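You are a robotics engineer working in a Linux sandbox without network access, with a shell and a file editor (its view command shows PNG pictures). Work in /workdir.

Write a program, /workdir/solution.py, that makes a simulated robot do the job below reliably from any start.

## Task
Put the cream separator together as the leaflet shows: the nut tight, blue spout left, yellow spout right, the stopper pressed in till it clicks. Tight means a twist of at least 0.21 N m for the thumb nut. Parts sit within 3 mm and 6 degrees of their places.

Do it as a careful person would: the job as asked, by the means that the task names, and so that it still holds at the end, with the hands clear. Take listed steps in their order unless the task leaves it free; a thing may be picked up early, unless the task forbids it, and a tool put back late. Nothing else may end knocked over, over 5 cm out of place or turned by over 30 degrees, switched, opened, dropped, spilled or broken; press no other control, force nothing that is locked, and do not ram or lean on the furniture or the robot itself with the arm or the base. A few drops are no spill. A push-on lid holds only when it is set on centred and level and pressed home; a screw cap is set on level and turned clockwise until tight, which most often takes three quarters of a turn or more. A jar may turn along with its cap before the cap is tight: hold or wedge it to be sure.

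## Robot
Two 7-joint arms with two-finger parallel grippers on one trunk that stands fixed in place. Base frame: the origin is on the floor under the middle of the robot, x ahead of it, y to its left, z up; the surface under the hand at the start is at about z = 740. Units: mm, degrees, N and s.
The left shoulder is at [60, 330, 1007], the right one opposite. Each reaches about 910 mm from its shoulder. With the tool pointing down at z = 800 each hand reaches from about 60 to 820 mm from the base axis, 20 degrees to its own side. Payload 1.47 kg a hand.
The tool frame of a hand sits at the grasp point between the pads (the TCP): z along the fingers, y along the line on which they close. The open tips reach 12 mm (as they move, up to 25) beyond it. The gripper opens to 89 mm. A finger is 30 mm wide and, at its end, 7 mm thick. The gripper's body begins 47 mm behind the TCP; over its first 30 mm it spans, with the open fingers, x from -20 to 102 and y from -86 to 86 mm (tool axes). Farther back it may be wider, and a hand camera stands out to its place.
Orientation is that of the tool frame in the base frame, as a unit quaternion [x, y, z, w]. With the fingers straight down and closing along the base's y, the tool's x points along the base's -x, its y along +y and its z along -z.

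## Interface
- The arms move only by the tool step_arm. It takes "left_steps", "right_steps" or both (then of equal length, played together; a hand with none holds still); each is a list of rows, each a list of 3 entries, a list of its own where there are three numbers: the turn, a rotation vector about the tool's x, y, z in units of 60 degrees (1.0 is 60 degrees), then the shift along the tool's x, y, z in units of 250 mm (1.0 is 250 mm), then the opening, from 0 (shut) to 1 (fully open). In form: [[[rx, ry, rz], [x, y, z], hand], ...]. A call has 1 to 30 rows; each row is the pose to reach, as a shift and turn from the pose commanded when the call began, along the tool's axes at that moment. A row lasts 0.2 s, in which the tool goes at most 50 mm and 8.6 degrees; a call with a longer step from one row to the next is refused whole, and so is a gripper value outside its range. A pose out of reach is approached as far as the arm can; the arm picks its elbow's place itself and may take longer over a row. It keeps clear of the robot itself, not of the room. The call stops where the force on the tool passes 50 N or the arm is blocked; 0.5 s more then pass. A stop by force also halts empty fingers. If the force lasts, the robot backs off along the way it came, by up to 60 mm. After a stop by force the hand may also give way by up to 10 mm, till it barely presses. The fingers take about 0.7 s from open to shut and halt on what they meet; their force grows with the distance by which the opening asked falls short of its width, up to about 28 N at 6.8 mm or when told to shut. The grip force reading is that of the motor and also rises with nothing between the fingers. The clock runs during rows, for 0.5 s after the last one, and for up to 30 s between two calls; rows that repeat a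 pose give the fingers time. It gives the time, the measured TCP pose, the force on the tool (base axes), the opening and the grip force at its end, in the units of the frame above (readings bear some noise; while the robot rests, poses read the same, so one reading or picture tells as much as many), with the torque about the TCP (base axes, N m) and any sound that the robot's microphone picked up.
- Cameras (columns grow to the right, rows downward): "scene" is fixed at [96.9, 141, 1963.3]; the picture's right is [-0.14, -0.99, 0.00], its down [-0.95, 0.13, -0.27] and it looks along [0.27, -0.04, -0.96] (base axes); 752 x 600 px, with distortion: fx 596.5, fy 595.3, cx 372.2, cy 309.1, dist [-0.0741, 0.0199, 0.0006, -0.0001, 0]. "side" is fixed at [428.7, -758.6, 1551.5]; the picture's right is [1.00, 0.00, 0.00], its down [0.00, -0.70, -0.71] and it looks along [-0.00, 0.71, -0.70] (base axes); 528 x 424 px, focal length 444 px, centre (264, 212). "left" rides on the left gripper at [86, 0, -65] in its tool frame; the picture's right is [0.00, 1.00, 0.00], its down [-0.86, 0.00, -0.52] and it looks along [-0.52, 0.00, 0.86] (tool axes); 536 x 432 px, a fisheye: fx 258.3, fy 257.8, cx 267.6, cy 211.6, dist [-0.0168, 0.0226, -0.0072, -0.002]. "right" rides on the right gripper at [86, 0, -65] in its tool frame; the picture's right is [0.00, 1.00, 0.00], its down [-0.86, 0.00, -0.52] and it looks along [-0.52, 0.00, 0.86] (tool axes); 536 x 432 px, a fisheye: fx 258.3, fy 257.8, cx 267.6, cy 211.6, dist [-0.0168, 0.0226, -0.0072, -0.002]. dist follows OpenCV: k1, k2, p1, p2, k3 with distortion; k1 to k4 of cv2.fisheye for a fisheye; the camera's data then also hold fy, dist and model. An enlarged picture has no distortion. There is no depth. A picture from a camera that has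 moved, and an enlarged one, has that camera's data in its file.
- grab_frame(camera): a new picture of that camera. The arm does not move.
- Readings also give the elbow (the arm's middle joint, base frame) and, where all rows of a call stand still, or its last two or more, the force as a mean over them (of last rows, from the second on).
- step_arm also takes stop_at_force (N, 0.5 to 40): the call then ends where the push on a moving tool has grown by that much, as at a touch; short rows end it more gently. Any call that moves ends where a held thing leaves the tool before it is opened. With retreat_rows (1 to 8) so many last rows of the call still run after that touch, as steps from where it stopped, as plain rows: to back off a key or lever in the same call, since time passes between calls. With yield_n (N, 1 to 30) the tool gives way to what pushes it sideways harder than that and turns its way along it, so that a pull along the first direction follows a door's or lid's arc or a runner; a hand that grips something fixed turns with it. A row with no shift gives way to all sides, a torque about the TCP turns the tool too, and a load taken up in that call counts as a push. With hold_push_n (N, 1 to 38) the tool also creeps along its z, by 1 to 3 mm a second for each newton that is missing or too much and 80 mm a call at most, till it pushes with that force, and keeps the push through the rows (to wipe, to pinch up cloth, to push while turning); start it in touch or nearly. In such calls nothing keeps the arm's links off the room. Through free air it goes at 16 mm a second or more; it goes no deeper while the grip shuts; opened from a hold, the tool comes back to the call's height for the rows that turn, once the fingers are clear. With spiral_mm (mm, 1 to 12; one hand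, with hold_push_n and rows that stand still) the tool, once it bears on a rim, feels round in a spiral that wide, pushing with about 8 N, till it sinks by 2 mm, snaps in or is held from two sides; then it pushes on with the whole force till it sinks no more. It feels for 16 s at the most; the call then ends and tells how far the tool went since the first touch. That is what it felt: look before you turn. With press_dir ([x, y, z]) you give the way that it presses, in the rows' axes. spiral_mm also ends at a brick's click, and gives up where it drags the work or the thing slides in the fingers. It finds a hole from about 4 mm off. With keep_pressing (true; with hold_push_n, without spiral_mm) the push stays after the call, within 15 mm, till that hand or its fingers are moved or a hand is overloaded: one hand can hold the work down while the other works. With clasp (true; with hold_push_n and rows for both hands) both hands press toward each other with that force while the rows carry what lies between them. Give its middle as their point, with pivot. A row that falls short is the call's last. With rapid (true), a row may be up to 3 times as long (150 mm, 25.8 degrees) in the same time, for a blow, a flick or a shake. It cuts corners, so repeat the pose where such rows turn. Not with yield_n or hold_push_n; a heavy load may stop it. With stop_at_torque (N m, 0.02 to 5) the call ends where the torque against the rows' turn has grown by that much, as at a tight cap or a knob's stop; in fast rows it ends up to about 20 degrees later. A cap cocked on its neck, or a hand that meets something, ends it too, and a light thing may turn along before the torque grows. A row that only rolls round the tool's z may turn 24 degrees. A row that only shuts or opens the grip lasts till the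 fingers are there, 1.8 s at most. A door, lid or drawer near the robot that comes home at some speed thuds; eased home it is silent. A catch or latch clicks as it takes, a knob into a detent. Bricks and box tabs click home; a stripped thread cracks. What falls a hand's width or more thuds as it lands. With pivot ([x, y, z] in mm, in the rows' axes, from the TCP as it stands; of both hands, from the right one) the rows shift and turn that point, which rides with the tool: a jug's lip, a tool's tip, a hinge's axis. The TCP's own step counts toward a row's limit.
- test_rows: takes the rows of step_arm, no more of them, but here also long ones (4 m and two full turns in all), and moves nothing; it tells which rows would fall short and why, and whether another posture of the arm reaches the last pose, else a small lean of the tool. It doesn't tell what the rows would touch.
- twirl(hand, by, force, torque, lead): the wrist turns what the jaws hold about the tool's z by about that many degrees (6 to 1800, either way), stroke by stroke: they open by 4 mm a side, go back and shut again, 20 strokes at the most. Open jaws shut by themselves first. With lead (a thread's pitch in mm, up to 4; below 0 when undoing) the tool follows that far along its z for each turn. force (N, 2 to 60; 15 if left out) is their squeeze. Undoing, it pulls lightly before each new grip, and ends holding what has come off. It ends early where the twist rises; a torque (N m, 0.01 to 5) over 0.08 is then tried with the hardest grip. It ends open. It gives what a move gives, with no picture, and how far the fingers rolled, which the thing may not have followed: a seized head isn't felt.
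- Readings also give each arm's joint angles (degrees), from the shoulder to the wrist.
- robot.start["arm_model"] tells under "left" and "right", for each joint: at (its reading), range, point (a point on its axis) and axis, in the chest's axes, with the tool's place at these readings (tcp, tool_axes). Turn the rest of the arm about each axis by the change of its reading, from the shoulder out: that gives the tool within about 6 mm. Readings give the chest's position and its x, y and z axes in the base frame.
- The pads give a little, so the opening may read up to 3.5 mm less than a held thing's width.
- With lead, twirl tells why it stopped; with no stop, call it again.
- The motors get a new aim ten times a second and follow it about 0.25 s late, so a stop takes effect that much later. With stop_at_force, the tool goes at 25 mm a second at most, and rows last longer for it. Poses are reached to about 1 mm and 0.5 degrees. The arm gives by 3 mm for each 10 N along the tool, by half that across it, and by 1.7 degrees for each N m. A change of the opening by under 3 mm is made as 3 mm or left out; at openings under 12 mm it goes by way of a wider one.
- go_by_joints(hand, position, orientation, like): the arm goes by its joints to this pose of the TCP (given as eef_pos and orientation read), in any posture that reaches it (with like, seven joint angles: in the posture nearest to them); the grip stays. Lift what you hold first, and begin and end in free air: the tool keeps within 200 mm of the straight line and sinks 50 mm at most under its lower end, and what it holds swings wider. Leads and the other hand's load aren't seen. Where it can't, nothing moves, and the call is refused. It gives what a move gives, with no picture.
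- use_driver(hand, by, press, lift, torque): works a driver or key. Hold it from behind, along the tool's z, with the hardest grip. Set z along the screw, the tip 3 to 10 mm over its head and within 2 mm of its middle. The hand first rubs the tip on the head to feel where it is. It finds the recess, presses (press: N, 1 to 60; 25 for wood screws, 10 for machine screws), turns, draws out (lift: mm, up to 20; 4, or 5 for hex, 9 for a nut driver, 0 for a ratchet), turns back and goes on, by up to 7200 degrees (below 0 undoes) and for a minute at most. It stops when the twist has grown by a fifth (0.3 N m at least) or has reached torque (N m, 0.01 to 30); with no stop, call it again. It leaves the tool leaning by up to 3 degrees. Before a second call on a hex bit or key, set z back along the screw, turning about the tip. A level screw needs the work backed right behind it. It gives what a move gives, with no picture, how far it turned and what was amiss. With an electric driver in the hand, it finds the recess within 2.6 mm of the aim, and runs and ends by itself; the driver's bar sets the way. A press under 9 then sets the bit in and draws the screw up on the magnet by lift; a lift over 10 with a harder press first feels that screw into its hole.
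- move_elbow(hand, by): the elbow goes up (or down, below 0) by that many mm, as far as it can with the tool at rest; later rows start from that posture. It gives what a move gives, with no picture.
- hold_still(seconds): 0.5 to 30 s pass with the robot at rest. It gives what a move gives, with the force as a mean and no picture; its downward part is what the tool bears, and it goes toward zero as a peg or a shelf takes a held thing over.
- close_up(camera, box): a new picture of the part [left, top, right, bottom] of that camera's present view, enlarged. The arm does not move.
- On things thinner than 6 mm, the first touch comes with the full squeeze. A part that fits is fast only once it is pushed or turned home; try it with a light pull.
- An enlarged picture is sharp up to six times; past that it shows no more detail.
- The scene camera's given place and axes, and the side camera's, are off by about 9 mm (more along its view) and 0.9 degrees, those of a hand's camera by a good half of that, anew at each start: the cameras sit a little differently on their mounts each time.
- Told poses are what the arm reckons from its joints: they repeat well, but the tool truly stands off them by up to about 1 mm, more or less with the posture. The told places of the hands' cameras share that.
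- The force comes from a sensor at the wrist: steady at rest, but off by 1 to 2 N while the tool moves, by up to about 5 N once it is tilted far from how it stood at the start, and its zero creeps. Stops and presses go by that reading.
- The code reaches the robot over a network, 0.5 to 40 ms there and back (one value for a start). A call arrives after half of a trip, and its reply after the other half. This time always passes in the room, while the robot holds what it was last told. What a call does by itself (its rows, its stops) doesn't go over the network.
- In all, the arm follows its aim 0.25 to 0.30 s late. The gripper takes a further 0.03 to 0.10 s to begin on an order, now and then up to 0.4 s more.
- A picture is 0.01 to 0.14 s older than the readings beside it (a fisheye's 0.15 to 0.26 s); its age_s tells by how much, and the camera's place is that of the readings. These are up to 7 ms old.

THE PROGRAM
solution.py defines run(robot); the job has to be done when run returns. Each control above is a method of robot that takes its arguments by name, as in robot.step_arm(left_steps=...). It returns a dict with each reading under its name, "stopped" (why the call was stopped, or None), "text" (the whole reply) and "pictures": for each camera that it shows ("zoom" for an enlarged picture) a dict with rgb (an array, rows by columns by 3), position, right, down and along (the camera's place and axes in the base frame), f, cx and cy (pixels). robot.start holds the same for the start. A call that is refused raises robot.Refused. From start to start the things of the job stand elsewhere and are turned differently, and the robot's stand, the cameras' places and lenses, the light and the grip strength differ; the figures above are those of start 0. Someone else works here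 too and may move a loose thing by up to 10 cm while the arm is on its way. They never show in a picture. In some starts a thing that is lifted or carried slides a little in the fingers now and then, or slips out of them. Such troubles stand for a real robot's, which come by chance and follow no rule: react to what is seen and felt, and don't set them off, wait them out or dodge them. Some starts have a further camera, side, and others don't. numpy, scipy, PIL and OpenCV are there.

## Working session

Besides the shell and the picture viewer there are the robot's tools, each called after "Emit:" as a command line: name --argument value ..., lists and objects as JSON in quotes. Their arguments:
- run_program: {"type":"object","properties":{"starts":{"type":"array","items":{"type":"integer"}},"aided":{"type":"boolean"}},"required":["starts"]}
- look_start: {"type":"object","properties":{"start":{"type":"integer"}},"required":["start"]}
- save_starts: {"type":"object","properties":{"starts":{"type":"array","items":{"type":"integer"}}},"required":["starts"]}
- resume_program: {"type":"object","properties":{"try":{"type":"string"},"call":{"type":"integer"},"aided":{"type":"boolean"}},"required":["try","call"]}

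Start 0 reads:
time_s: 0.0
left_eef_pos: [368.8, 279.8, 1135.8]
left_orientation: [0.0, 1.0, 0.0, 0.0]
left_ft_force: [0.0, 0.0, 0.0]
left_wrist_torque: [0.0, 0.0, 0.0]
left_width: 88.7
left_grip_force: 0.1
left_joint angles: [49.1, -35.0, -25.7, 116.4, -14.5, 95.7, -153.9]
left_elbow: [-6.9, 443.1, 1274.0]
right_eef_pos: [460.1, -50.4, 1105.1]
right_orientation: [0.0, 1.0, 0.0, 0.001]
right_ft_force: [0.0, 0.0, 0.0]
right_wrist_torque: [0.0, 0.0, 0.0]
right_width: 88.7
right_grip_force: 0.0
right_joint angles: [29.5, 2.5, 5.7, 91.3, -0.3, 86.2, -144.8]
right_elbow: [114.1, -294.0, 1296.9]
chest position: [-0.0, -0.1, 1007.0]
chest axes: [[1.0, 0.0, 0.0], [0.0, 1.0, 0.0], [0.0, 0.0, 1.0]]
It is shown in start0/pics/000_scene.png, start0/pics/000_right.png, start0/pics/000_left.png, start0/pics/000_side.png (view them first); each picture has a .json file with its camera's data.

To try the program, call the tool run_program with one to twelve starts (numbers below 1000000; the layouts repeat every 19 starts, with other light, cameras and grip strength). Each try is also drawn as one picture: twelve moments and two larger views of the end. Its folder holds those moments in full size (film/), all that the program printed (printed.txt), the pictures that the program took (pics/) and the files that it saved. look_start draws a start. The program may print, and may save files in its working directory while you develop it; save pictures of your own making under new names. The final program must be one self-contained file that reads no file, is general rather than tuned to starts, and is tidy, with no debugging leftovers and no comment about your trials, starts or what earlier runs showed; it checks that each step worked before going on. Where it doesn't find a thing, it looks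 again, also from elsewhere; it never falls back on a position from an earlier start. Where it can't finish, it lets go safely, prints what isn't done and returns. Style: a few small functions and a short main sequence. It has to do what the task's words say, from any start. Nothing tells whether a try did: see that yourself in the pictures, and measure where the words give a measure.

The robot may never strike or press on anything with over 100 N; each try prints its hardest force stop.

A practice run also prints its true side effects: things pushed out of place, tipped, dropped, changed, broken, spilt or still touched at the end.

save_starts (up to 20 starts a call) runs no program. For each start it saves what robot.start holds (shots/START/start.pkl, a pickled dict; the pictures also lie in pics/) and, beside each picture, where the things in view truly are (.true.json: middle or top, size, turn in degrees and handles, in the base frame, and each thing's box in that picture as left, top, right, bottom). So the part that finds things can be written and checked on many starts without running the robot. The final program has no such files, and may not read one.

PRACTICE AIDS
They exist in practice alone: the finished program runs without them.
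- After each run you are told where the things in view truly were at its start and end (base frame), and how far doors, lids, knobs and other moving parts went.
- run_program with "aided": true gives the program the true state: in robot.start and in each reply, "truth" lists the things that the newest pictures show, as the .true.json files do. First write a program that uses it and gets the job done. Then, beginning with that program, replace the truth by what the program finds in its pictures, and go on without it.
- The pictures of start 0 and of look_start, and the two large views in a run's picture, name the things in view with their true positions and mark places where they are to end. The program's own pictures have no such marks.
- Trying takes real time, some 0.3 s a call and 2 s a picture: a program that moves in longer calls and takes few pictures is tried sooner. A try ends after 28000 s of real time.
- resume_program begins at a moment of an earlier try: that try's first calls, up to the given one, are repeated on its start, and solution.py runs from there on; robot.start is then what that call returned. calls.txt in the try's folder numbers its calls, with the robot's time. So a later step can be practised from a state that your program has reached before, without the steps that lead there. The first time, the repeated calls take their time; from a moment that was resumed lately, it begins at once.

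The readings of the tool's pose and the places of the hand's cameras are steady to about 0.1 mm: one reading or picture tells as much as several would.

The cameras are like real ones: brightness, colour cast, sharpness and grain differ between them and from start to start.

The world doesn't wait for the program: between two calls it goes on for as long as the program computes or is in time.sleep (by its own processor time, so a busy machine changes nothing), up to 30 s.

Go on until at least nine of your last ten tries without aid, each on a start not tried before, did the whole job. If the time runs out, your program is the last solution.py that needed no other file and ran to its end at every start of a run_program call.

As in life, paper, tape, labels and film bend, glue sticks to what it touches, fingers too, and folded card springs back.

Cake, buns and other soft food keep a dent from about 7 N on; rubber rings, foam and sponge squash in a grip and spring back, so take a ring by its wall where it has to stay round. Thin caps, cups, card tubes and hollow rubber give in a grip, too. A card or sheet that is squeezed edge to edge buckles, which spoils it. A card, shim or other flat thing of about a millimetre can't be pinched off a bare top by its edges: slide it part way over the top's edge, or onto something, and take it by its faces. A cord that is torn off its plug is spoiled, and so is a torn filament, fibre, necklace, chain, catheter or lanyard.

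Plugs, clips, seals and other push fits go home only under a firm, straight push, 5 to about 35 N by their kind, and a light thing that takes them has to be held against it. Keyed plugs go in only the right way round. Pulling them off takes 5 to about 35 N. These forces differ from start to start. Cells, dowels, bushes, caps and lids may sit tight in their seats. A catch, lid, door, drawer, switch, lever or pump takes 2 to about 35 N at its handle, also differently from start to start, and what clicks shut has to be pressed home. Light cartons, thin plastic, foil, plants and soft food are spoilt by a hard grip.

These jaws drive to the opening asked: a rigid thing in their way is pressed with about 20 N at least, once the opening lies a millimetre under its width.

```bash
cd /workdir; ls -laR . | head -50; cat start0/pics/*.json; nproc; free -g; python3 -V
```

```text
.:
total 16
drwxr-xr-x  4 agent agent 4096 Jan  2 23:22 .
drwxr-xr-x 22 root  root  4096 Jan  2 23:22 ..
drwxr-xr-x  2 agent agent 4096 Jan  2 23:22 pics
drwxr-xr-x  3 agent agent 4096 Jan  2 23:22 start0

./pics:
total 8
drwxr-xr-x 2 agent agent 4096 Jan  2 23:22 .
drwxr-xr-x 4 agent agent 4096 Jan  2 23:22 ..

./start0:
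total 12
drwxr-xr-x 3 agent agent 4096 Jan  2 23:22 .
drwxr-xr-x 4 agent agent 4096 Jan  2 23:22 ..
drwxr-xr-x 2 agent agent 4096 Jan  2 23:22 pics

./start0/pics:
total 1732
drwxr-xr-x 2 agent agent   4096 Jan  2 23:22 .
drwxr-xr-x 3 agent agent   4096 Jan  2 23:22 ..
-rw-r--r-- 1 agent agent    270 Jan  1  1970 000_left.json
-rw-r--r-- 1 agent agent 358159 Jan  1  1970 000_left.png
-rw-r--r-- 1 agent agent    269 Jan  1  1970 000_right.json
-rw-r--r-- 1 agent agent 323842 Jan  1  1970 000_right.png
-rw-r--r-- 1 agent agent    275 Jan  1  1970 000_scene.json
-rw-r--r-- 1 agent agent 686326 Jan  1  1970 000_scene.png
-rw-r--r-- 1 agent agent    190 Jan  1  1970 000_side.json
-rw-r--r-- 1 agent agent 370627 Jan  1  1970 000_side.png
{"position": [282.7, 279.7, 1201.0], "right": [0.0003, 1.0, 0.0009], "down": [0.8552, -0.0007, 0.5183], "along": [0.5183, 0.0007, -0.8552], "f": 258.3, "cx": 267.6, "cy": 211.6, "fy": 257.8, "dist": [-0.0168, 0.0226, -0.0072, -0.002], "model": "fisheye", "age_s": 0.242}{"position": [373.3, -49.8, 1169.3], "right": [0.0003, 1.0, -0.0004], "down": [0.8551, -0.0, 0.5186], "along": [0.5186, -0.0005, -0.8551], "f": 258.3, "cx": 267.6, "cy": 211.6, "fy": 257.8, "dist": [-0.0168, 0.0226, -0.0072, -0.002], "model": "fisheye", "age_s": 0.226}{"position": [96.9, 141.0, 1963.3], "right": [-0.1388, -0.9903, 0.0], "down": [-0.9526, 0.1335, -0.2733], "along": [0.2707, -0.0379, -0.9619], "f": 596.5, "cx": 372.2, "cy": 309.1, "fy": 595.3, "dist": [-0.0741, 0.0199, 0.0006, -0.0001, 0], "model": "radial", "age_s": 0.087}{"position": [428.7, -758.6, 1551.5], "right": [1.0, 0.0043, 0.0], "down": [0.003, -0.7021, -0.712], "along": [-0.0031, 0.712, -0.7022], "f": 444.1, "cx": 264.0, "cy": 212.0, "age_s": 0.076}2
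               total        used        free      shared  buff/cache   available
Mem:               3           0           3           0           0           3
Swap:              0           0           0
Python 3.13.15
```

View /workdir/start0/pics/000_scene.png

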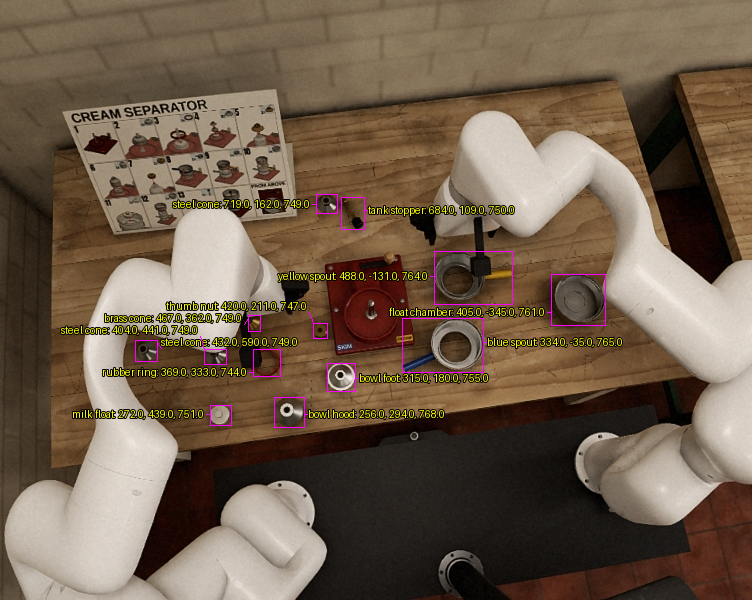

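View /workdir/start0/pics/000_right.png

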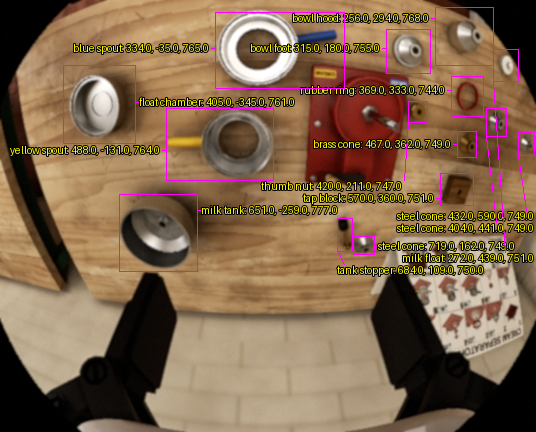

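View /workdir/start0/pics/000_left.png

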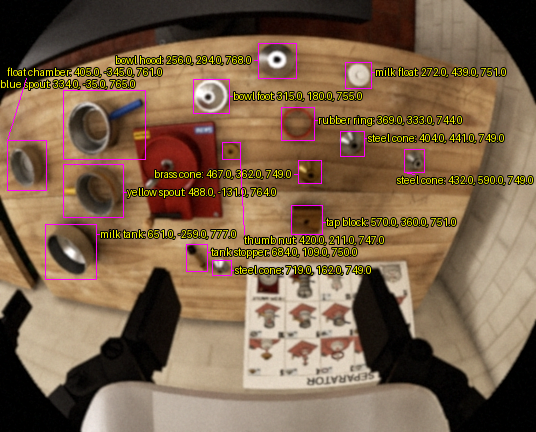

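View /workdir/start0/pics/000_side.png

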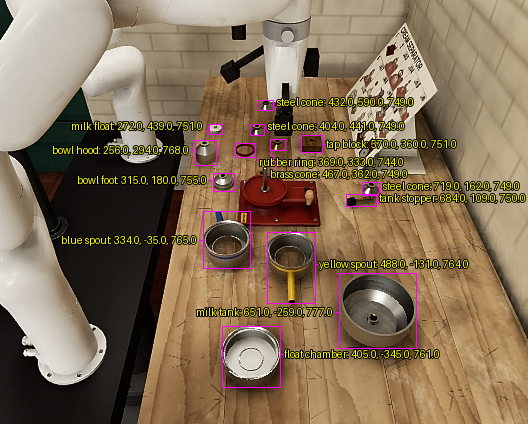

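Emit:
save_starts --starts '[0,1,2,3,4,5,6,7,8,9,10,11,12,13,14,15,16,17,18]'

```text
shots/0: start.pkl, pics/000_scene.true.json, pics/000_right.true.json, pics/000_left.true.json, pics/000_side.true.json
shots/1: start.pkl, pics/000_scene.true.json, pics/000_right.true.json, pics/000_left.true.json, pics/000_side.true.json
shots/2: start.pkl, pics/000_scene.true.json, pics/000_right.true.json, pics/000_left.true.json, pics/000_side.true.json
shots/3: start.pkl, pics/000_scene.true.json, pics/000_right.true.json, pics/000_left.true.json, pics/000_side.true.json
shots/4: start.pkl, pics/000_scene.true.json, pics/000_right.true.json, pics/000_left.true.json, pics/000_side.true.json
shots/5: start.pkl, pics/000_scene.true.json, pics/000_right.true.json, pics/000_left.true.json, pics/000_side.true.json
shots/6: start.pkl, pics/000_scene.true.json, pics/000_right.true.json, pics/000_left.true.json, pics/000_side.true.json
shots/7: start.pkl, pics/000_scene.true.json, pics/000_right.true.json, pics/000_left.true.json, pics/000_side.true.json
shots/8: start.pkl, pics/000_scene.true.json, pics/000_right.true.json, pics/000_left.true.json, pics/000_side.true.json
shots/9: start.pkl, pics/000_scene.true.json, pics/000_right.true.json, pics/000_left.true.json, pics/000_side.true.json
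shots/10: start.pkl, pics/000_scene.true.json, pics/000_right.true.json, pics/000_left.true.json, pics/000_side.true.json
shots/11: start.pkl, pics/000_scene.true.json, pics/000_right.true.json, pics/000_left.true.json, pics/000_side.true.json
shots/12: start.pkl, pics/000_scene.true.json, pics/000_right.true.json, pics/000_left.true.json, pics/000_side.true.json
shots/13: start.pkl, pics/000_scene.true.json, pics/000_right.true.json, pics/000_left.true.json, pics/000_side.true.json
shots/14: start.pkl, pics/000_scene.true.json, pics/000_right.true.json, pics/000_left.true.json, pics/000_side.true.json
shots/15: start.pkl, pics/000_scene.true.json, pics/000_right.true.json, pics/000_left.true.json, pics/000_side.true.json
shots/16: start.pkl, pics/000_scene.true.json, pics/000_right.true.json, pics/000_left.true.json, pics/000_side.true.json
shots/17: start.pkl, pics/000_scene.true.json, pics/000_right.true.json, pics/000_left.true.json, pics/000_side.true.json
shots/18: start.pkl, pics/000_scene.true.json, pics/000_right.true.json, pics/000_left.true.json, pics/000_side.true.json
```

```bash
cd /workdir; ls shots shots/0 shots/0/pics; cat shots/0/pics/*scene.true.json; python3 -c "
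import pickle
d=pickle.load(open('shots/0/start.pkl','rb'))
for k,v in d.items():
    if k!='pictures': print(k,v)
print({k:{a:b for a,b in v.items() if a!='rgb'} for k,v in d['pictures'].items()})
"; pip list 2>/dev/null
```

```text
shots:
0
1
10
11
12
13
14
15
16
17
18
2
3
4
5
6
7
8
9

shots/0:
pics
start.pkl

shots/0/pics:
000_left.json
000_left.png
000_left.true.json
000_right.json
000_right.png
000_right.true.json
000_scene.json
000_scene.png
000_scene.true.json
000_side.json
000_side.png
000_side.true.json
{"time_s": 0.0, "things": [{"name": "bowl foot", "centre": [315.0, 180.0, 755.0], "size": [58.0, 58.0, 30.0], "yaw": -111.0, "tilt": 0, "foot_top_z": [740.0, 770.0], "box": [327, 363, 355, 391]}, {"name": "rubber ring", "centre": [369.0, 333.0, 744.0], "size": [58.0, 58.0, 8.0], "yaw": 68.0, "tilt": 0, "foot_top_z": [740.0, 748.0], "box": [253, 349, 280, 376]}, {"name": "steel cone", "centre": [432.0, 590.0, 749.0], "size": [47.0, 47.0, 18.0], "yaw": -4.0, "tilt": 0, "foot_top_z": [740.0, 757.0], "box": [135, 340, 157, 361]}, {"name": "steel cone", "centre": [719.0, 162.0, 749.0], "size": [47.0, 47.0, 18.0], "yaw": -12.0, "tilt": 0, "foot_top_z": [740.0, 757.0], "box": [316, 194, 337, 213]}, {"name": "steel cone", "centre": [404.0, 441.0, 749.0], "size": [47.0, 47.0, 18.0], "yaw": 84.0, "tilt": 0, "foot_top_z": [740.0, 757.0], "box": [204, 349, 226, 364]}, {"name": "brass cone", "centre": [467.0, 362.0, 749.0], "size": [47.0, 47.0, 18.0], "yaw": 35.0, "tilt": 0, "foot_top_z": [740.0, 757.0], "box": [248, 315, 260, 331]}, {"name": "bowl hood", "centre": [256.0, 294.0, 768.0], "size": [58.0, 58.0, 56.0], "yaw": 64.0, "tilt": 0, "foot_top_z": [740.0, 796.0], "box": [274, 397, 304, 427]}, {"name": "blue spout", "centre": [334.0, -35.0, 765.0], "size": [173.0, 109.0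, 51.0], "yaw": 105.0, "tilt": 0, "foot_top_z": [740.0, 791.0], "box": [402, 318, 483, 372]}, {"name": "yellow spout", "centre": [488.0, -131.0, 764.0], "size": [173.0, 109.0, 48.0], "yaw": -90.0, "tilt": 0, "foot_top_z": [740.0, 788.0], "box": [434, 251, 512, 304]}, {"name": "float chamber", "centre": [405.0, -345.0, 761.0], "size": [109.0, 109.0, 42.0], "yaw": 105.0, "tilt": 0, "foot_top_z": [740.0, 782.0], "box": [551, 274, 605, 325]}, {"name": "milk float", "centre": [272.0, 439.0, 751.0], "size": [40.0, 40.0, 22.0], "yaw": 55.0, "tilt": 0, "foot_top_z": [740.0, 762.0], "box": [210, 405, 231, 425]}, {"name": "milk tank", "centre": [651.0, -259.0, 777.0], "size": [141.0, 141.0, 75.0], "yaw": 70.0, "tilt": 0, "foot_top_z": [740.0, 815.0]}, {"name": "thumb nut", "centre": [420.0, 211.0, 747.0], "size": [30.0, 30.0, 15.0], "yaw": 137.0, "tilt": 0, "foot_top_z": [740.0, 755.0], "box": [313, 323, 327, 338]}, {"name": "tank stopper", "centre": [684.0, 109.0, 750.0], "size": [22.0, 22.0, 83.0], "yaw": -57.0, "tilt": 88, "foot_top_z": [736.0, 764.0], "box": [341, 197, 364, 229]}, {"name": "tap block", "centre": [570.0, 360.0, 751.0], "size": [60.0, 60.0, 22.0], "yaw": -90.0, "tilt": 0, "foot_top_z": [740.0, 762.0]}]}stopped None
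text time_s: 0.0
left_eef_pos: [368.8, 279.8, 1135.8]
left_orientation: [0.0, 1.0, 0.0, 0.0]
left_ft_force: [0.0, 0.0, 0.0]
left_wrist_torque: [0.0, 0.0, 0.0]
left_width: 88.7
left_grip_force: 0.1
left_joint angles: [49.1, -35.0, -25.7, 116.4, -14.5, 95.7, -153.9]
left_elbow: [-6.9, 443.1, 1274.0]
right_eef_pos: [460.1, -50.4, 1105.1]
right_orientation: [0.0, 1.0, 0.0, 0.001]
right_ft_force: [0.0, 0.0, 0.0]
right_wrist_torque: [0.0, 0.0, 0.0]
right_width: 88.7
right_grip_force: 0.0
right_joint angles: [29.5, 2.5, 5.7, 91.3, -0.3, 86.2, -144.8]
right_elbow: [114.1, -294.0, 1296.9]
chest position: [-0.0, -0.1, 1007.0]
chest axes: [[1.0, 0.0, 0.0], [0.0, 1.0, 0.0], [0.0, 0.0, 1.0]]
time_s 0.0
left_eef_pos [368.8, 279.8, 1135.8]
left_orientation [0.0, 1.0, 0.0, 0.0]
left_ft_force [0.0, 0.0, 0.0]
left_wrist_torque [0.0, 0.0, 0.0]
left_width 88.7
left_grip_force 0.1
left_joint angles [49.1, -35.0, -25.7, 116.4, -14.5, 95.7, -153.9]
left_elbow [-6.9, 443.1, 1274.0]
right_eef_pos [460.1, -50.4, 1105.1]
right_orientation [0.0, 1.0, 0.0, 0.001]
right_ft_force [0.0, 0.0, 0.0]
right_wrist_torque [0.0, 0.0, 0.0]
right_width 88.7
right_grip_force 0.0
right_joint angles [29.5, 2.5, 5.7, 91.3, -0.3, 86.2, -144.8]
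right_elbow [114.1, -294.0, 1296.9]
chest position [-0.0, -0.1, 1007.0]
chest axes [[1.0, 0.0, 0.0], [0.0, 1.0, 0.0], [0.0, 0.0, 1.0]]
arm_model {'left': {'at': [49.12, -35.01, -25.7, 116.37, -14.53, 95.67, -153.91], 'range': [[-175.0, 175.0], [-116.0, 118.0], [-175.0, 175.0], [-3.0, 181.0], [-175.0, 175.0], [-95.0, 178.0], [-175.0, 175.0]], 'point': [[60.0, 330.0, 0.0], [60.0, 330.0, 0.0], [-50.0, 457.1, 240.0], [-7.4, 442.7, 267.1], [300.4, 313.2, 375.8], [300.4, 313.2, 375.8], [368.7, 279.8, 278.8]], 'axis': [[0.0, 0.0, -1.0], [0.7561, 0.6544, 0.0], [0.3754, -0.4338, -0.8191], [0.4489, 0.8583, -0.2488], [-0.8933, 0.4384, -0.0993], [0.4405, 0.8978, 0.0009], [-0.0008, -0.0006, 1.0]], 'slides': [False, False, False, False, False, False, False], 'tcp': [368.8, 279.9, 129.0], 'tool_axes': [[-1.0, 0.0007, -0.0008], [0.0007, 1.0, 0.0006], [0.0008, 0.0006, -1.0]]}, 'right': {'at': [29.48, 2.48, 5.67, 91.33, -0.31, 86.18, -144.79], 'range': [[-175.0, 175.0], [-116.0, 118.0], [-175.0, 175.0], [-3.0, 181.0], [-175.0, 175.0], [-95.0, 178.0], [-175.0, 175.0]], 'point': [[60.0, -330.0, 0.0], [60.0, -330.0, 0.0], [71.0, -323.8, 292.7], [113.9, -293.6, 290.5], [397.7, -94.1, 345.1], [397.7, -94.1, 345.1], [459.9, -50.4, 248.1]], 'axis': [[0.0, 0.0, 1.0], [-0.4921, 0.8706, 0.0], [0.0377, 0.0213, 0.9991], [-0.5756, 0.8178, 0.0043], [0.8158, 0.5745, -0.0663], [-0.5759, 0.8176, -0.0012], [0.0009, -0.0008, -1.0]], 'slides': [False, False, False, False, False, False, False], 'tcp': [460.1, -50.5, 98.3], 'tool_axes': [[-1.0, 0.0009, -0.0009], [0.0009, 1.0, -0.0008], [0.0009, -0.0008, -1.0]]}}
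{'scene': {'position': array([  96.9,  141. , 1963.3]), 'right': array([-0.1388, -0.9903,  0.    ]), 'down': array([-0.9526,  0.1335, -0.2733]), 'along': array([ 0.2707, -0.0379, -0.9619]), 'f': 596.5, 'cx': 372.2, 'cy': 309.1, 'fy': 595.3, 'dist': array([-0.0741,  0.0199,  0.0006, -0.0001,  0.    ]), 'model': 'radial', 'age_s': 0.087}, 'right': {'position': array([ 373.3,  -49.8, 1169.3]), 'right': array([ 3.e-04,  1.e+00, -4.e-04]), 'down': array([ 0.8551, -0.    ,  0.5186]), 'along': array([ 5.186e-01, -5.000e-04, -8.551e-01]), 'f': 258.3, 'cx': 267.6, 'cy': 211.6, 'fy': 257.8, 'dist': array([-0.0168,  0.0226, -0.0072, -0.002 ]), 'model': 'fisheye', 'age_s': 0.226}, 'left': {'position': array([ 282.7,  279.7, 1201. ]), 'right': array([3.e-04, 1.e+00, 9.e-04]), 'down': array([ 8.552e-01, -7.000e-04,  5.183e-01]), 'along': array([ 5.183e-01,  7.000e-04, -8.552e-01]), 'f': 258.3, 'cx': 267.6, 'cy': 211.6, 'fy': 257.8, 'dist': array([-0.0168,  0.0226, -0.0072, -0.002 ]), 'model': 'fisheye', 'age_s': 0.242}, 'side': {'position': array([ 428.7, -758.6, 1551.5]), 'right': array([1.    , 0.0043, 0.    ]), 'down': array([ 0.003 , -0.7021, -0.712 ]), 'along': array([-0.0031,  0.712 , -0.7022]), 'f': 444.1, 'cx': 264.0, 'cy': 212.0, 'age_s': 0.076}}
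```

```bash
cd /workdir; mkdir -p dev; python3 -c "
import json,glob,numpy as np,pickle
from PIL import Image
for s in range(19):
    t=json.load(open(f'shots/{s}/pics/000_scene.true.json'))
    d=pickle.load(open(f'shots/{s}/start.pkl','rb'))
    print('==',s,d['left_eef_pos'],d['right_eef_pos'],d['chest position'], list(d['pictures']))
    print('; '.join(f\"{x['name']} {x['centre'][0]:.0f},{x['centre'][1]:.0f},{x['centre'][2]:.0f} y{x['yaw']:.0f} t{x['tilt']} {[int(a) for a in x['size']]}\" for x in t['things']))
ims=[Image.open(f'shots/{s}/pics/000_scene.png') for s in range(19)]
for k in range(4):
    W=Image.new('RGB',(752*3,600*2))
    for i,im in enumerate(ims[k*6:k*6+6]): W.paste(im,((i%3)*752,(i//3)*600))
    W.save(f'dev/m{k}.png')
"; python3 -c "import cv2,scipy,numpy;print(cv2.__version__,scipy.__version__,numpy.__version__)"; python3 -c "import torch"; python3 -c "import mujoco"; python3 -c "import matplotlib"; which gcc
```

```text
== 0 [368.8, 279.8, 1135.8] [460.1, -50.4, 1105.1] [-0.0, -0.1, 1007.0] ['scene', 'right', 'left', 'side']
bowl foot 315,180,755 y-111 t0 [58, 58, 30]; rubber ring 369,333,744 y68 t0 [58, 58, 8]; steel cone 432,590,749 y-4 t0 [47, 47, 18]; steel cone 719,162,749 y-12 t0 [47, 47, 18]; steel cone 404,441,749 y84 t0 [47, 47, 18]; brass cone 467,362,749 y35 t0 [47, 47, 18]; bowl hood 256,294,768 y64 t0 [58, 58, 56]; blue spout 334,-35,765 y105 t0 [173, 109, 51]; yellow spout 488,-131,764 y-90 t0 [173, 109, 48]; float chamber 405,-345,761 y105 t0 [109, 109, 42]; milk float 272,439,751 y55 t0 [40, 40, 22]; milk tank 651,-259,777 y70 t0 [141, 141, 75]; thumb nut 420,211,747 y137 t0 [30, 30, 15]; tank stopper 684,109,750 y-57 t88 [22, 22, 83]; tap block 570,360,751 y-90 t0 [60, 60, 22]
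== 1 [372.6, 275.2, 1121.3] [380.7, -92.1, 1099.8] [0.0, -0.1, 1006.9] ['scene', 'right', 'left', 'side']
bowl foot 374,311,755 y102 t0 [58, 58, 30]; rubber ring 497,230,744 y-177 t0 [58, 58, 8]; steel cone 568,379,749 y108 t0 [47, 47, 18]; steel cone 497,397,749 y5 t0 [47, 47, 18]; steel cone 722,92,749 y-154 t0 [47, 47, 18]; brass cone 528,502,749 y13 t0 [47, 47, 18]; bowl hood 517,144,768 y146 t0 [58, 58, 56]; blue spout 406,-21,765 y67 t0 [173, 109, 51]; yellow spout 674,-180,764 y-35 t0 [173, 109, 48]; float chamber 436,-478,761 y148 t0 [109, 109, 42]; milk float 727,321,751 y-98 t0 [40, 40, 22]; milk tank 622,-450,777 y83 t0 [141, 141, 75]; thumb nut 654,141,747 y55 t0 [30, 30, 15]; tank stopper 734,255,750 y160 t88 [22, 22, 83]
== 2 [432.5, 164.2, 1069.0] [350.6, -174.4, 1121.5] [-0.1, -0.0, 1006.9] ['scene', 'right', 'left', 'side']
bowl foot 323,-156,755 y61 t0 [58, 58, 30]; rubber ring 363,-44,744 y-146 t0 [58, 58, 8]; steel cone 353,120,749 y-47 t0 [47, 47, 18]; steel cone 379,252,749 y75 t0 [47, 47, 18]; steel cone 469,18,749 y-43 t0 [47, 47, 18]; brass cone 510,125,749 y-126 t0 [47, 47, 18]; bowl hood 343,350,768 y-161 t0 [58, 58, 56]; blue spout 333,-322,765 y-91 t0 [173, 109, 51]; yellow spout 675,-225,764 y-86 t0 [173, 109, 48]; float chamber 385,-502,761 y-69 t0 [109, 109, 42]; milk float 657,48,751 y136 t0 [40, 40, 22]; milk tank 622,-565,777 y163 t0 [141, 141, 75]; thumb nut 541,18,747 y-43 t0 [30, 30, 15]; tank stopper 741,-15,750 y-83 t88 [22, 22, 83]; tap block 620,160,751 y-90 t0 [60, 60, 22]
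== 3 [414.2, 206.1, 1055.7] [436.7, -152.9, 1057.9] [-0.1, 0.1, 1007.0] ['scene', 'right', 'left', 'side']
bowl foot 330,13,755 y147 t0 [58, 58, 30]; rubber ring 673,299,744 y38 t0 [58, 58, 8]; steel cone 330,127,749 y48 t0 [47, 47, 18]; steel cone 507,384,749 y8 t0 [47, 47, 18]; steel cone 406,232,749 y-29 t0 [47, 47, 18]; brass cone 739,-29,749 y173 t0 [47, 47, 18]; bowl hood 413,144,768 y11 t0 [58, 58, 56]; blue spout 348,-257,765 y-97 t0 [173, 109, 51]; yellow spout 513,-235,764 y-109 t0 [173, 109, 48]; float chamber 423,-493,761 y130 t0 [109, 109, 42]; milk float 411,392,751 y115 t0 [40, 40, 22]; milk tank 718,-415,777 y-51 t0 [141, 141, 75]; thumb nut 511,178,747 y-174 t0 [30, 30, 15]; tank stopper 603,113,750 y135 t88 [22, 22, 83]; tap block 620,210,751 y-90 t0 [60, 60, 22]
== 4 [411.8, 211.3, 1096.9] [415.5, -203.7, 1090.6] [0.0, 0.0, 1007.0] ['scene', 'right', 'left', 'side']
bowl foot 324,217,755 y19 t0 [58, 58, 30]; rubber ring 409,416,744 y74 t0 [58, 58, 8]; steel cone 570,343,749 y54 t0 [47, 47, 18]; steel cone 545,221,749 y-97 t0 [47, 47, 18]; steel cone 451,149,749 y95 t0 [47, 47, 18]; brass cone 320,-150,749 y8 t0 [47, 47, 18]; bowl hood 432,64,768 y-153 t0 [58, 58, 56]; blue spout 368,-297,765 y-93 t0 [173, 109, 51]; yellow spout 526,-236,764 y107 t0 [173, 109, 48]; float chamber 443,-553,761 y-4 t0 [109, 109, 42]; milk float 659,-3,751 y-158 t0 [40, 40, 22]; milk tank 758,-425,777 y15 t0 [141, 141, 75]; thumb nut 540,57,747 y53 t0 [30, 30, 15]; tank stopper 668,101,750 y70 t88 [22, 22, 83]; tap block 620,210,751 y-90 t0 [60, 60, 22]
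== 5 [411.8, 211.0, 1070.1] [421.9, -189.8, 1082.0] [-0.2, 0.1, 1007.0] ['scene', 'right', 'left', 'side']
bowl foot 331,64,755 y-20 t0 [58, 58, 30]; rubber ring 345,197,744 y-39 t0 [58, 58, 8]; steel cone 443,89,749 y-79 t0 [47, 47, 18]; steel cone 388,363,749 y17 t0 [47, 47, 18]; steel cone 654,311,749 y-110 t0 [47, 47, 18]; brass cone 533,109,749 y-3 t0 [47, 47, 18]; bowl hood 456,216,768 y-7 t0 [58, 58, 56]; blue spout 371,-175,765 y117 t0 [173, 109, 51]; yellow spout 580,-251,764 y12 t0 [173, 109, 48]; float chamber 393,-392,761 y8 t0 [109, 109, 42]; milk float 546,273,751 y-17 t0 [40, 40, 22]; milk tank 597,-514,777 y76 t0 [141, 141, 75]; thumb nut 396,-17,747 y86 t0 [30, 30, 15]; tank stopper 617,82,750 y-147 t88 [22, 22, 83]; tap block 620,210,751 y-90 t0 [60, 60, 22]
== 6 [378.5, 266.2, 1115.7] [390.2, -27.2, 1088.2] [-0.1, -0.0, 1007.0] ['scene', 'right', 'left', 'side']
bowl foot 525,201,755 y-36 t0 [58, 58, 30]; rubber ring 256,435,744 y-52 t0 [58, 58, 8]; steel cone 603,79,749 y43 t0 [47, 47, 18]; steel cone 274,44,749 y75 t0 [47, 47, 18]; steel cone 336,284,749 y-167 t0 [47, 47, 18]; brass cone 632,362,749 y108 t0 [47, 47, 18]; bowl hood 489,448,768 y-162 t0 [58, 58, 56]; blue spout 324,-148,765 y-84 t0 [173, 109, 51]; yellow spout 524,-116,764 y-67 t0 [173, 109, 48]; float chamber 303,-364,761 y-166 t0 [109, 109, 42]; milk float 337,441,751 y7 t0 [40, 40, 22]; milk tank 534,-416,777 y82 t0 [141, 141, 75]; thumb nut 445,214,747 y-76 t0 [30, 30, 15]; tank stopper 634,139,750 y-120 t88 [22, 22, 83]; tap block 624,210,751 y-91 t0 [60, 60, 22]
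== 7 [414.6, 205.7, 1045.6] [427.3, -177.9, 1062.9] [-0.1, 0.0, 1007.0] ['scene', 'right', 'left', 'side']
bowl foot 444,229,755 y-153 t0 [58, 58, 30]; rubber ring 330,-83,744 y-37 t0 [58, 58, 8]; steel cone 749,-58,749 y179 t0 [47, 47, 18]; steel cone 353,120,749 y-68 t0 [47, 47, 18]; steel cone 348,375,749 y-94 t0 [47, 47, 18]; brass cone 335,11,749 y54 t0 [47, 47, 18]; bowl hood 339,271,768 y94 t0 [58, 58, 56]; blue spout 356,-263,765 y-83 t0 [173, 109, 51]; yellow spout 664,-206,764 y-18 t0 [173, 109, 48]; float chamber 409,-528,761 y-140 t0 [109, 109, 42]; milk float 503,409,751 y-179 t0 [40, 40, 22]; milk tank 623,-503,777 y-44 t0 [141, 141, 75]; thumb nut 587,107,747 y-73 t0 [30, 30, 15]; tank stopper 673,130,750 y-180 t88 [22, 22, 83]; tap block 620,210,751 y-90 t0 [60, 60, 22]
== 8 [370.8, 125.6, 1110.0] [418.5, -197.9, 1065.3] [0.0, -0.1, 1006.9] ['scene', 'right', 'left', 'side']
bowl foot 316,-132,755 y101 t0 [58, 58, 30]; rubber ring 357,-43,744 y103 t0 [58, 58, 8]; steel cone 639,93,749 y-116 t0 [47, 47, 18]; steel cone 481,71,749 y97 t0 [47, 47, 18]; steel cone 327,381,749 y157 t0 [47, 47, 18]; brass cone 360,117,749 y-2 t0 [47, 47, 18]; bowl hood 461,287,768 y10 t0 [58, 58, 56]; blue spout 392,-294,765 y-112 t0 [173, 109, 51]; yellow spout 657,-321,764 y22 t0 [173, 109, 48]; float chamber 339,-477,761 y-9 t0 [109, 109, 42]; milk float 492,368,751 y91 t0 [40, 40, 22]; milk tank 543,-535,777 y-14 t0 [141, 141, 75]; thumb nut 558,129,747 y-50 t0 [30, 30, 15]; tank stopper 628,246,750 y140 t88 [22, 22, 83]; tap block 552,238,751 y-58 t0 [60, 60, 22]
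== 9 [363.4, 286.4, 1108.5] [462.5, -19.9, 1111.0] [0.1, 0.0, 1006.9] ['scene', 'right', 'left', 'side']
bowl foot 542,165,755 y-29 t0 [58, 58, 30]; rubber ring 405,365,744 y-76 t0 [58, 58, 8]; steel cone 750,59,749 y164 t0 [47, 47, 18]; steel cone 430,534,749 y-68 t0 [47, 47, 18]; steel cone 446,264,749 y166 t0 [47, 47, 18]; brass cone 644,201,749 y-175 t0 [47, 47, 18]; bowl hood 497,376,768 y170 t0 [58, 58, 56]; blue spout 425,-49,765 y95 t0 [173, 109, 51]; yellow spout 655,-121,764 y-174 t0 [173, 109, 48]; float chamber 412,-458,761 y72 t0 [109, 109, 42]; milk float 465,453,751 y150 t0 [40, 40, 22]; milk tank 592,-428,777 y-70 t0 [141, 141, 75]; thumb nut 631,380,747 y-156 t0 [30, 30, 15]; tank stopper 706,232,750 y71 t88 [22, 22, 83]
== 10 [323.5, 220.6, 1139.5] [459.6, -46.5, 1125.6] [-0.0, -0.1, 1007.1] ['scene', 'right', 'left', 'side']
bowl foot 636,164,755 y-59 t0 [58, 58, 30]; rubber ring 368,26,744 y-95 t0 [58, 58, 8]; steel cone 372,361,749 y148 t0 [47, 47, 18]; steel cone 427,138,749 y104 t0 [47, 47, 18]; steel cone 429,264,749 y-133 t0 [47, 47, 18]; brass cone 546,375,749 y-106 t0 [47, 47, 18]; bowl hood 376,461,768 y78 t0 [58, 58, 56]; blue spout 359,-220,765 y-86 t0 [173, 109, 51]; yellow spout 607,-132,764 y6 t0 [173, 109, 48]; float chamber 371,-476,761 y117 t0 [109, 109, 42]; milk float 503,140,751 y-35 t0 [40, 40, 22]; milk tank 558,-437,777 y-66 t0 [141, 141, 75]; thumb nut 504,301,747 y127 t0 [30, 30, 15]; tank stopper 599,78,757 y134 t100 [22, 22, 83]
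== 11 [374.3, 114.7, 1115.9] [420.4, -193.7, 1061.6] [0.2, -0.0, 1006.9] ['scene', 'right', 'left', 'side']
bowl foot 477,21,755 y-137 t0 [58, 58, 30]; rubber ring 491,174,744 y-80 t0 [58, 58, 8]; steel cone 433,338,749 y23 t0 [47, 47, 18]; steel cone 488,-128,749 y-109 t0 [47, 47, 18]; steel cone 763,143,749 y40 t0 [47, 47, 18]; brass cone 795,-109,749 y21 t0 [47, 47, 18]; bowl hood 575,304,768 y6 t0 [58, 58, 56]; blue spout 492,-303,765 y-113 t0 [173, 109, 51]; yellow spout 680,-375,764 y-1 t0 [173, 109, 48]; float chamber 478,-500,761 y1 t0 [109, 109, 42]; milk float 735,379,751 y86 t0 [40, 40, 22]; milk tank 665,-549,777 y-98 t0 [141, 141, 75]; thumb nut 653,223,747 y-77 t0 [30, 30, 15]; tank stopper 627,110,792 y-123 t0 [22, 22, 83]; tap block 627,110,751 y-123 t0 [60, 60, 22]
== 12 [353.7, 167.3, 1144.9] [427.9, -176.3, 1067.1] [0.1, -0.1, 1006.9] ['scene', 'right', 'left', 'side']
bowl foot 287,63,755 y-28 t0 [58, 58, 30]; rubber ring 365,403,744 y91 t0 [58, 58, 8]; steel cone 376,271,749 y-148 t0 [47, 47, 18]; steel cone 311,-34,749 y160 t0 [47, 47, 18]; steel cone 538,305,749 y168 t0 [47, 47, 18]; brass cone 530,85,749 y103 t0 [47, 47, 18]; bowl hood 269,428,768 y-42 t0 [58, 58, 56]; blue spout 303,-250,765 y-85 t0 [173, 109, 51]; yellow spout 483,-294,764 y173 t0 [173, 109, 48]; float chamber 337,-453,761 y-159 t0 [109, 109, 42]; milk float 299,193,751 y8 t0 [40, 40, 22]; milk tank 691,-375,777 y137 t0 [141, 141, 75]; thumb nut 458,121,747 y37 t0 [30, 30, 15]; tank stopper 653,205,750 y-122 t88 [22, 22, 83]
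== 13 [386.9, 510.7, 1066.2] [320.2, 23.1, 1149.4] [-0.1, -0.2, 1006.8] ['scene', 'right', 'left', 'side']
bowl foot 265,281,755 y154 t0 [58, 58, 30]; rubber ring 330,597,744 y-135 t0 [58, 58, 8]; steel cone 638,209,749 y34 t0 [47, 47, 18]; steel cone 472,550,749 y-129 t0 [47, 47, 18]; steel cone 390,287,749 y134 t0 [47, 47, 18]; brass cone 273,128,749 y-67 t0 [47, 47, 18]; bowl hood 326,393,768 y163 t0 [58, 58, 56]; blue spout 319,-69,765 y-66 t0 [173, 109, 51]; yellow spout 675,10,764 y-41 t0 [173, 109, 48]; float chamber 455,-273,761 y-170 t0 [109, 109, 42]; milk float 529,265,751 y59 t0 [40, 40, 22]; milk tank 675,-353,777 y31 t0 [141, 141, 75]; thumb nut 415,374,747 y20 t0 [30, 30, 15]; tank stopper 558,414,750 y127 t88 [22, 22, 83]; tap block 492,417,751 y-93 t0 [60, 60, 22]
== 14 [320.8, 427.2, 1142.8] [389.2, 41.7, 1117.1] [-0.1, 0.1, 1007.1] ['scene', 'right', 'left', 'side']
bowl foot 300,231,755 y-26 t0 [58, 58, 30]; rubber ring 411,256,744 y-22 t0 [58, 58, 8]; steel cone 323,116,749 y128 t0 [47, 47, 18]; steel cone 563,411,749 y-32 t0 [47, 47, 18]; steel cone 397,373,749 y-119 t0 [47, 47, 18]; brass cone 507,170,749 y124 t0 [47, 47, 18]; bowl hood 302,454,768 y68 t0 [58, 58, 56]; blue spout 311,-39,765 y77 t0 [173, 109, 51]; yellow spout 576,-87,764 y33 t0 [173, 109, 48]; float chamber 302,-222,761 y18 t0 [109, 109, 42]; milk float 475,518,751 y-31 t0 [40, 40, 22]; milk tank 486,-353,777 y120 t0 [141, 141, 75]; thumb nut 507,289,747 y-112 t0 [30, 30, 15]; tank stopper 627,296,750 y-22 t88 [22, 22, 83]
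== 15 [433.3, 162.7, 1072.5] [363.6, -146.0, 1113.7] [-0.1, -0.0, 1006.9] ['scene', 'right', 'left', 'side']
bowl foot 280,7,755 y-129 t0 [58, 58, 30]; rubber ring 325,-158,744 y-58 t0 [58, 58, 8]; steel cone 385,35,749 y66 t0 [47, 47, 18]; steel cone 378,368,749 y9 t0 [47, 47, 18]; steel cone 289,193,749 y55 t0 [47, 47, 18]; brass cone 634,-75,749 y-85 t0 [47, 47, 18]; bowl hood 371,182,768 y96 t0 [58, 58, 56]; blue spout 306,-317,765 y-93 t0 [173, 109, 51]; yellow spout 574,-226,764 y-169 t0 [173, 109, 48]; float chamber 397,-556,761 y-73 t0 [109, 109, 42]; milk float 496,329,751 y-39 t0 [40, 40, 22]; milk tank 666,-500,777 y-91 t0 [141, 141, 75]; thumb nut 439,197,747 y110 t0 [30, 30, 15]; tank stopper 584,31,750 y43 t88 [22, 22, 83]; tap block 570,160,751 y-90 t0 [60, 60, 22]; separator leaflet 806,213,873 y-90 t0 [420, 193, 265]
== 16 [458.5, 448.6, 1050.0] [462.7, 3.2, 1044.1] [-0.2, -0.0, 1007.1] ['scene', 'right', 'left', 'side']
bowl foot 278,387,755 y127 t0 [58, 58, 30]; rubber ring 296,222,744 y-92 t0 [58, 58, 8]; steel cone 628,159,749 y-104 t0 [47, 47, 18]; steel cone 588,430,749 y56 t0 [47, 47, 18]; steel cone 383,339,749 y15 t0 [47, 47, 18]; brass cone 477,297,749 y52 t0 [47, 47, 18]; bowl hood 412,186,768 y-25 t0 [58, 58, 56]; blue spout 344,-179,765 y-177 t0 [173, 109, 51]; yellow spout 592,-143,764 y75 t0 [173, 109, 48]; float chamber 316,-376,761 y-55 t0 [109, 109, 42]; milk float 339,505,751 y126 t0 [40, 40, 22]; milk tank 510,-399,777 y137 t0 [141, 141, 75]; thumb nut 539,156,747 y-172 t0 [30, 30, 15]; tank stopper 642,295,750 y-43 t88 [22, 22, 83]; tap block 570,310,751 y-90 t0 [60, 60, 22]
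== 17 [374.7, 271.8, 1101.8] [389.0, -45.8, 1068.8] [-0.0, -0.1, 1007.0] ['scene', 'right', 'left', 'side']
bowl foot 374,244,755 y-162 t0 [58, 58, 30]; rubber ring 374,131,744 y-128 t0 [58, 58, 8]; steel cone 470,-159,749 y-123 t0 [47, 47, 18]; steel cone 467,221,749 y21 t0 [47, 47, 18]; steel cone 626,334,749 y-170 t0 [47, 47, 18]; brass cone 410,361,749 y14 t0 [47, 47, 18]; bowl hood 498,472,768 y34 t0 [58, 58, 56]; blue spout 353,-211,765 y-87 t0 [173, 109, 51]; yellow spout 617,-158,764 y50 t0 [173, 109, 48]; float chamber 420,-447,761 y106 t0 [109, 109, 42]; milk float 470,134,751 y-60 t0 [40, 40, 22]; milk tank 671,-407,777 y152 t0 [141, 141, 75]; thumb nut 643,59,747 y138 t0 [30, 30, 15]; tank stopper 720,180,750 y159 t88 [22, 22, 83]; tap block 620,260,751 y-90 t0 [60, 60, 22]
== 18 [364.8, 284.8, 1134.2] [504.9, -81.0, 1116.1] [0.2, 0.0, 1006.9] ['scene', 'right', 'left', 'side']
bowl foot 428,88,755 y156 t0 [58, 58, 30]; rubber ring 403,223,744 y47 t0 [58, 58, 8]; steel cone 711,67,749 y-163 t0 [47, 47, 18]; steel cone 695,396,749 y13 t0 [47, 47, 18]; steel cone 452,444,749 y50 t0 [47, 47, 18]; brass cone 517,361,749 y178 t0 [47, 47, 18]; bowl hood 552,474,768 y-115 t0 [58, 58, 56]; blue spout 429,-240,765 y-94 t0 [173, 109, 51]; yellow spout 715,-217,764 y71 t0 [173, 109, 48]; float chamber 412,-422,761 y-100 t0 [109, 109, 42]; milk float 514,222,751 y-48 t0 [40, 40, 22]; milk tank 594,-455,777 y-147 t0 [141, 141, 75]; thumb nut 555,145,747 y85 t0 [30, 30, 15]; tank stopper 717,178,750 y79 t88 [22, 22, 83]
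4.12.0 1.16.1 2.3.5Traceback (most recent call last):
  File "<string>", line 1, in <module>
    import torch
ModuleNotFoundError: No module named 'torch'
Traceback (most recent call last):
  File "<string>", line 1, in <module>
    import matplotlib
ModuleNotFoundError: No module named 'matplotlib'
which: no gcc in (/usr/local/sbin:/usr/local/bin:/usr/sbin:/usr/bin:/sbin:/bin)
```

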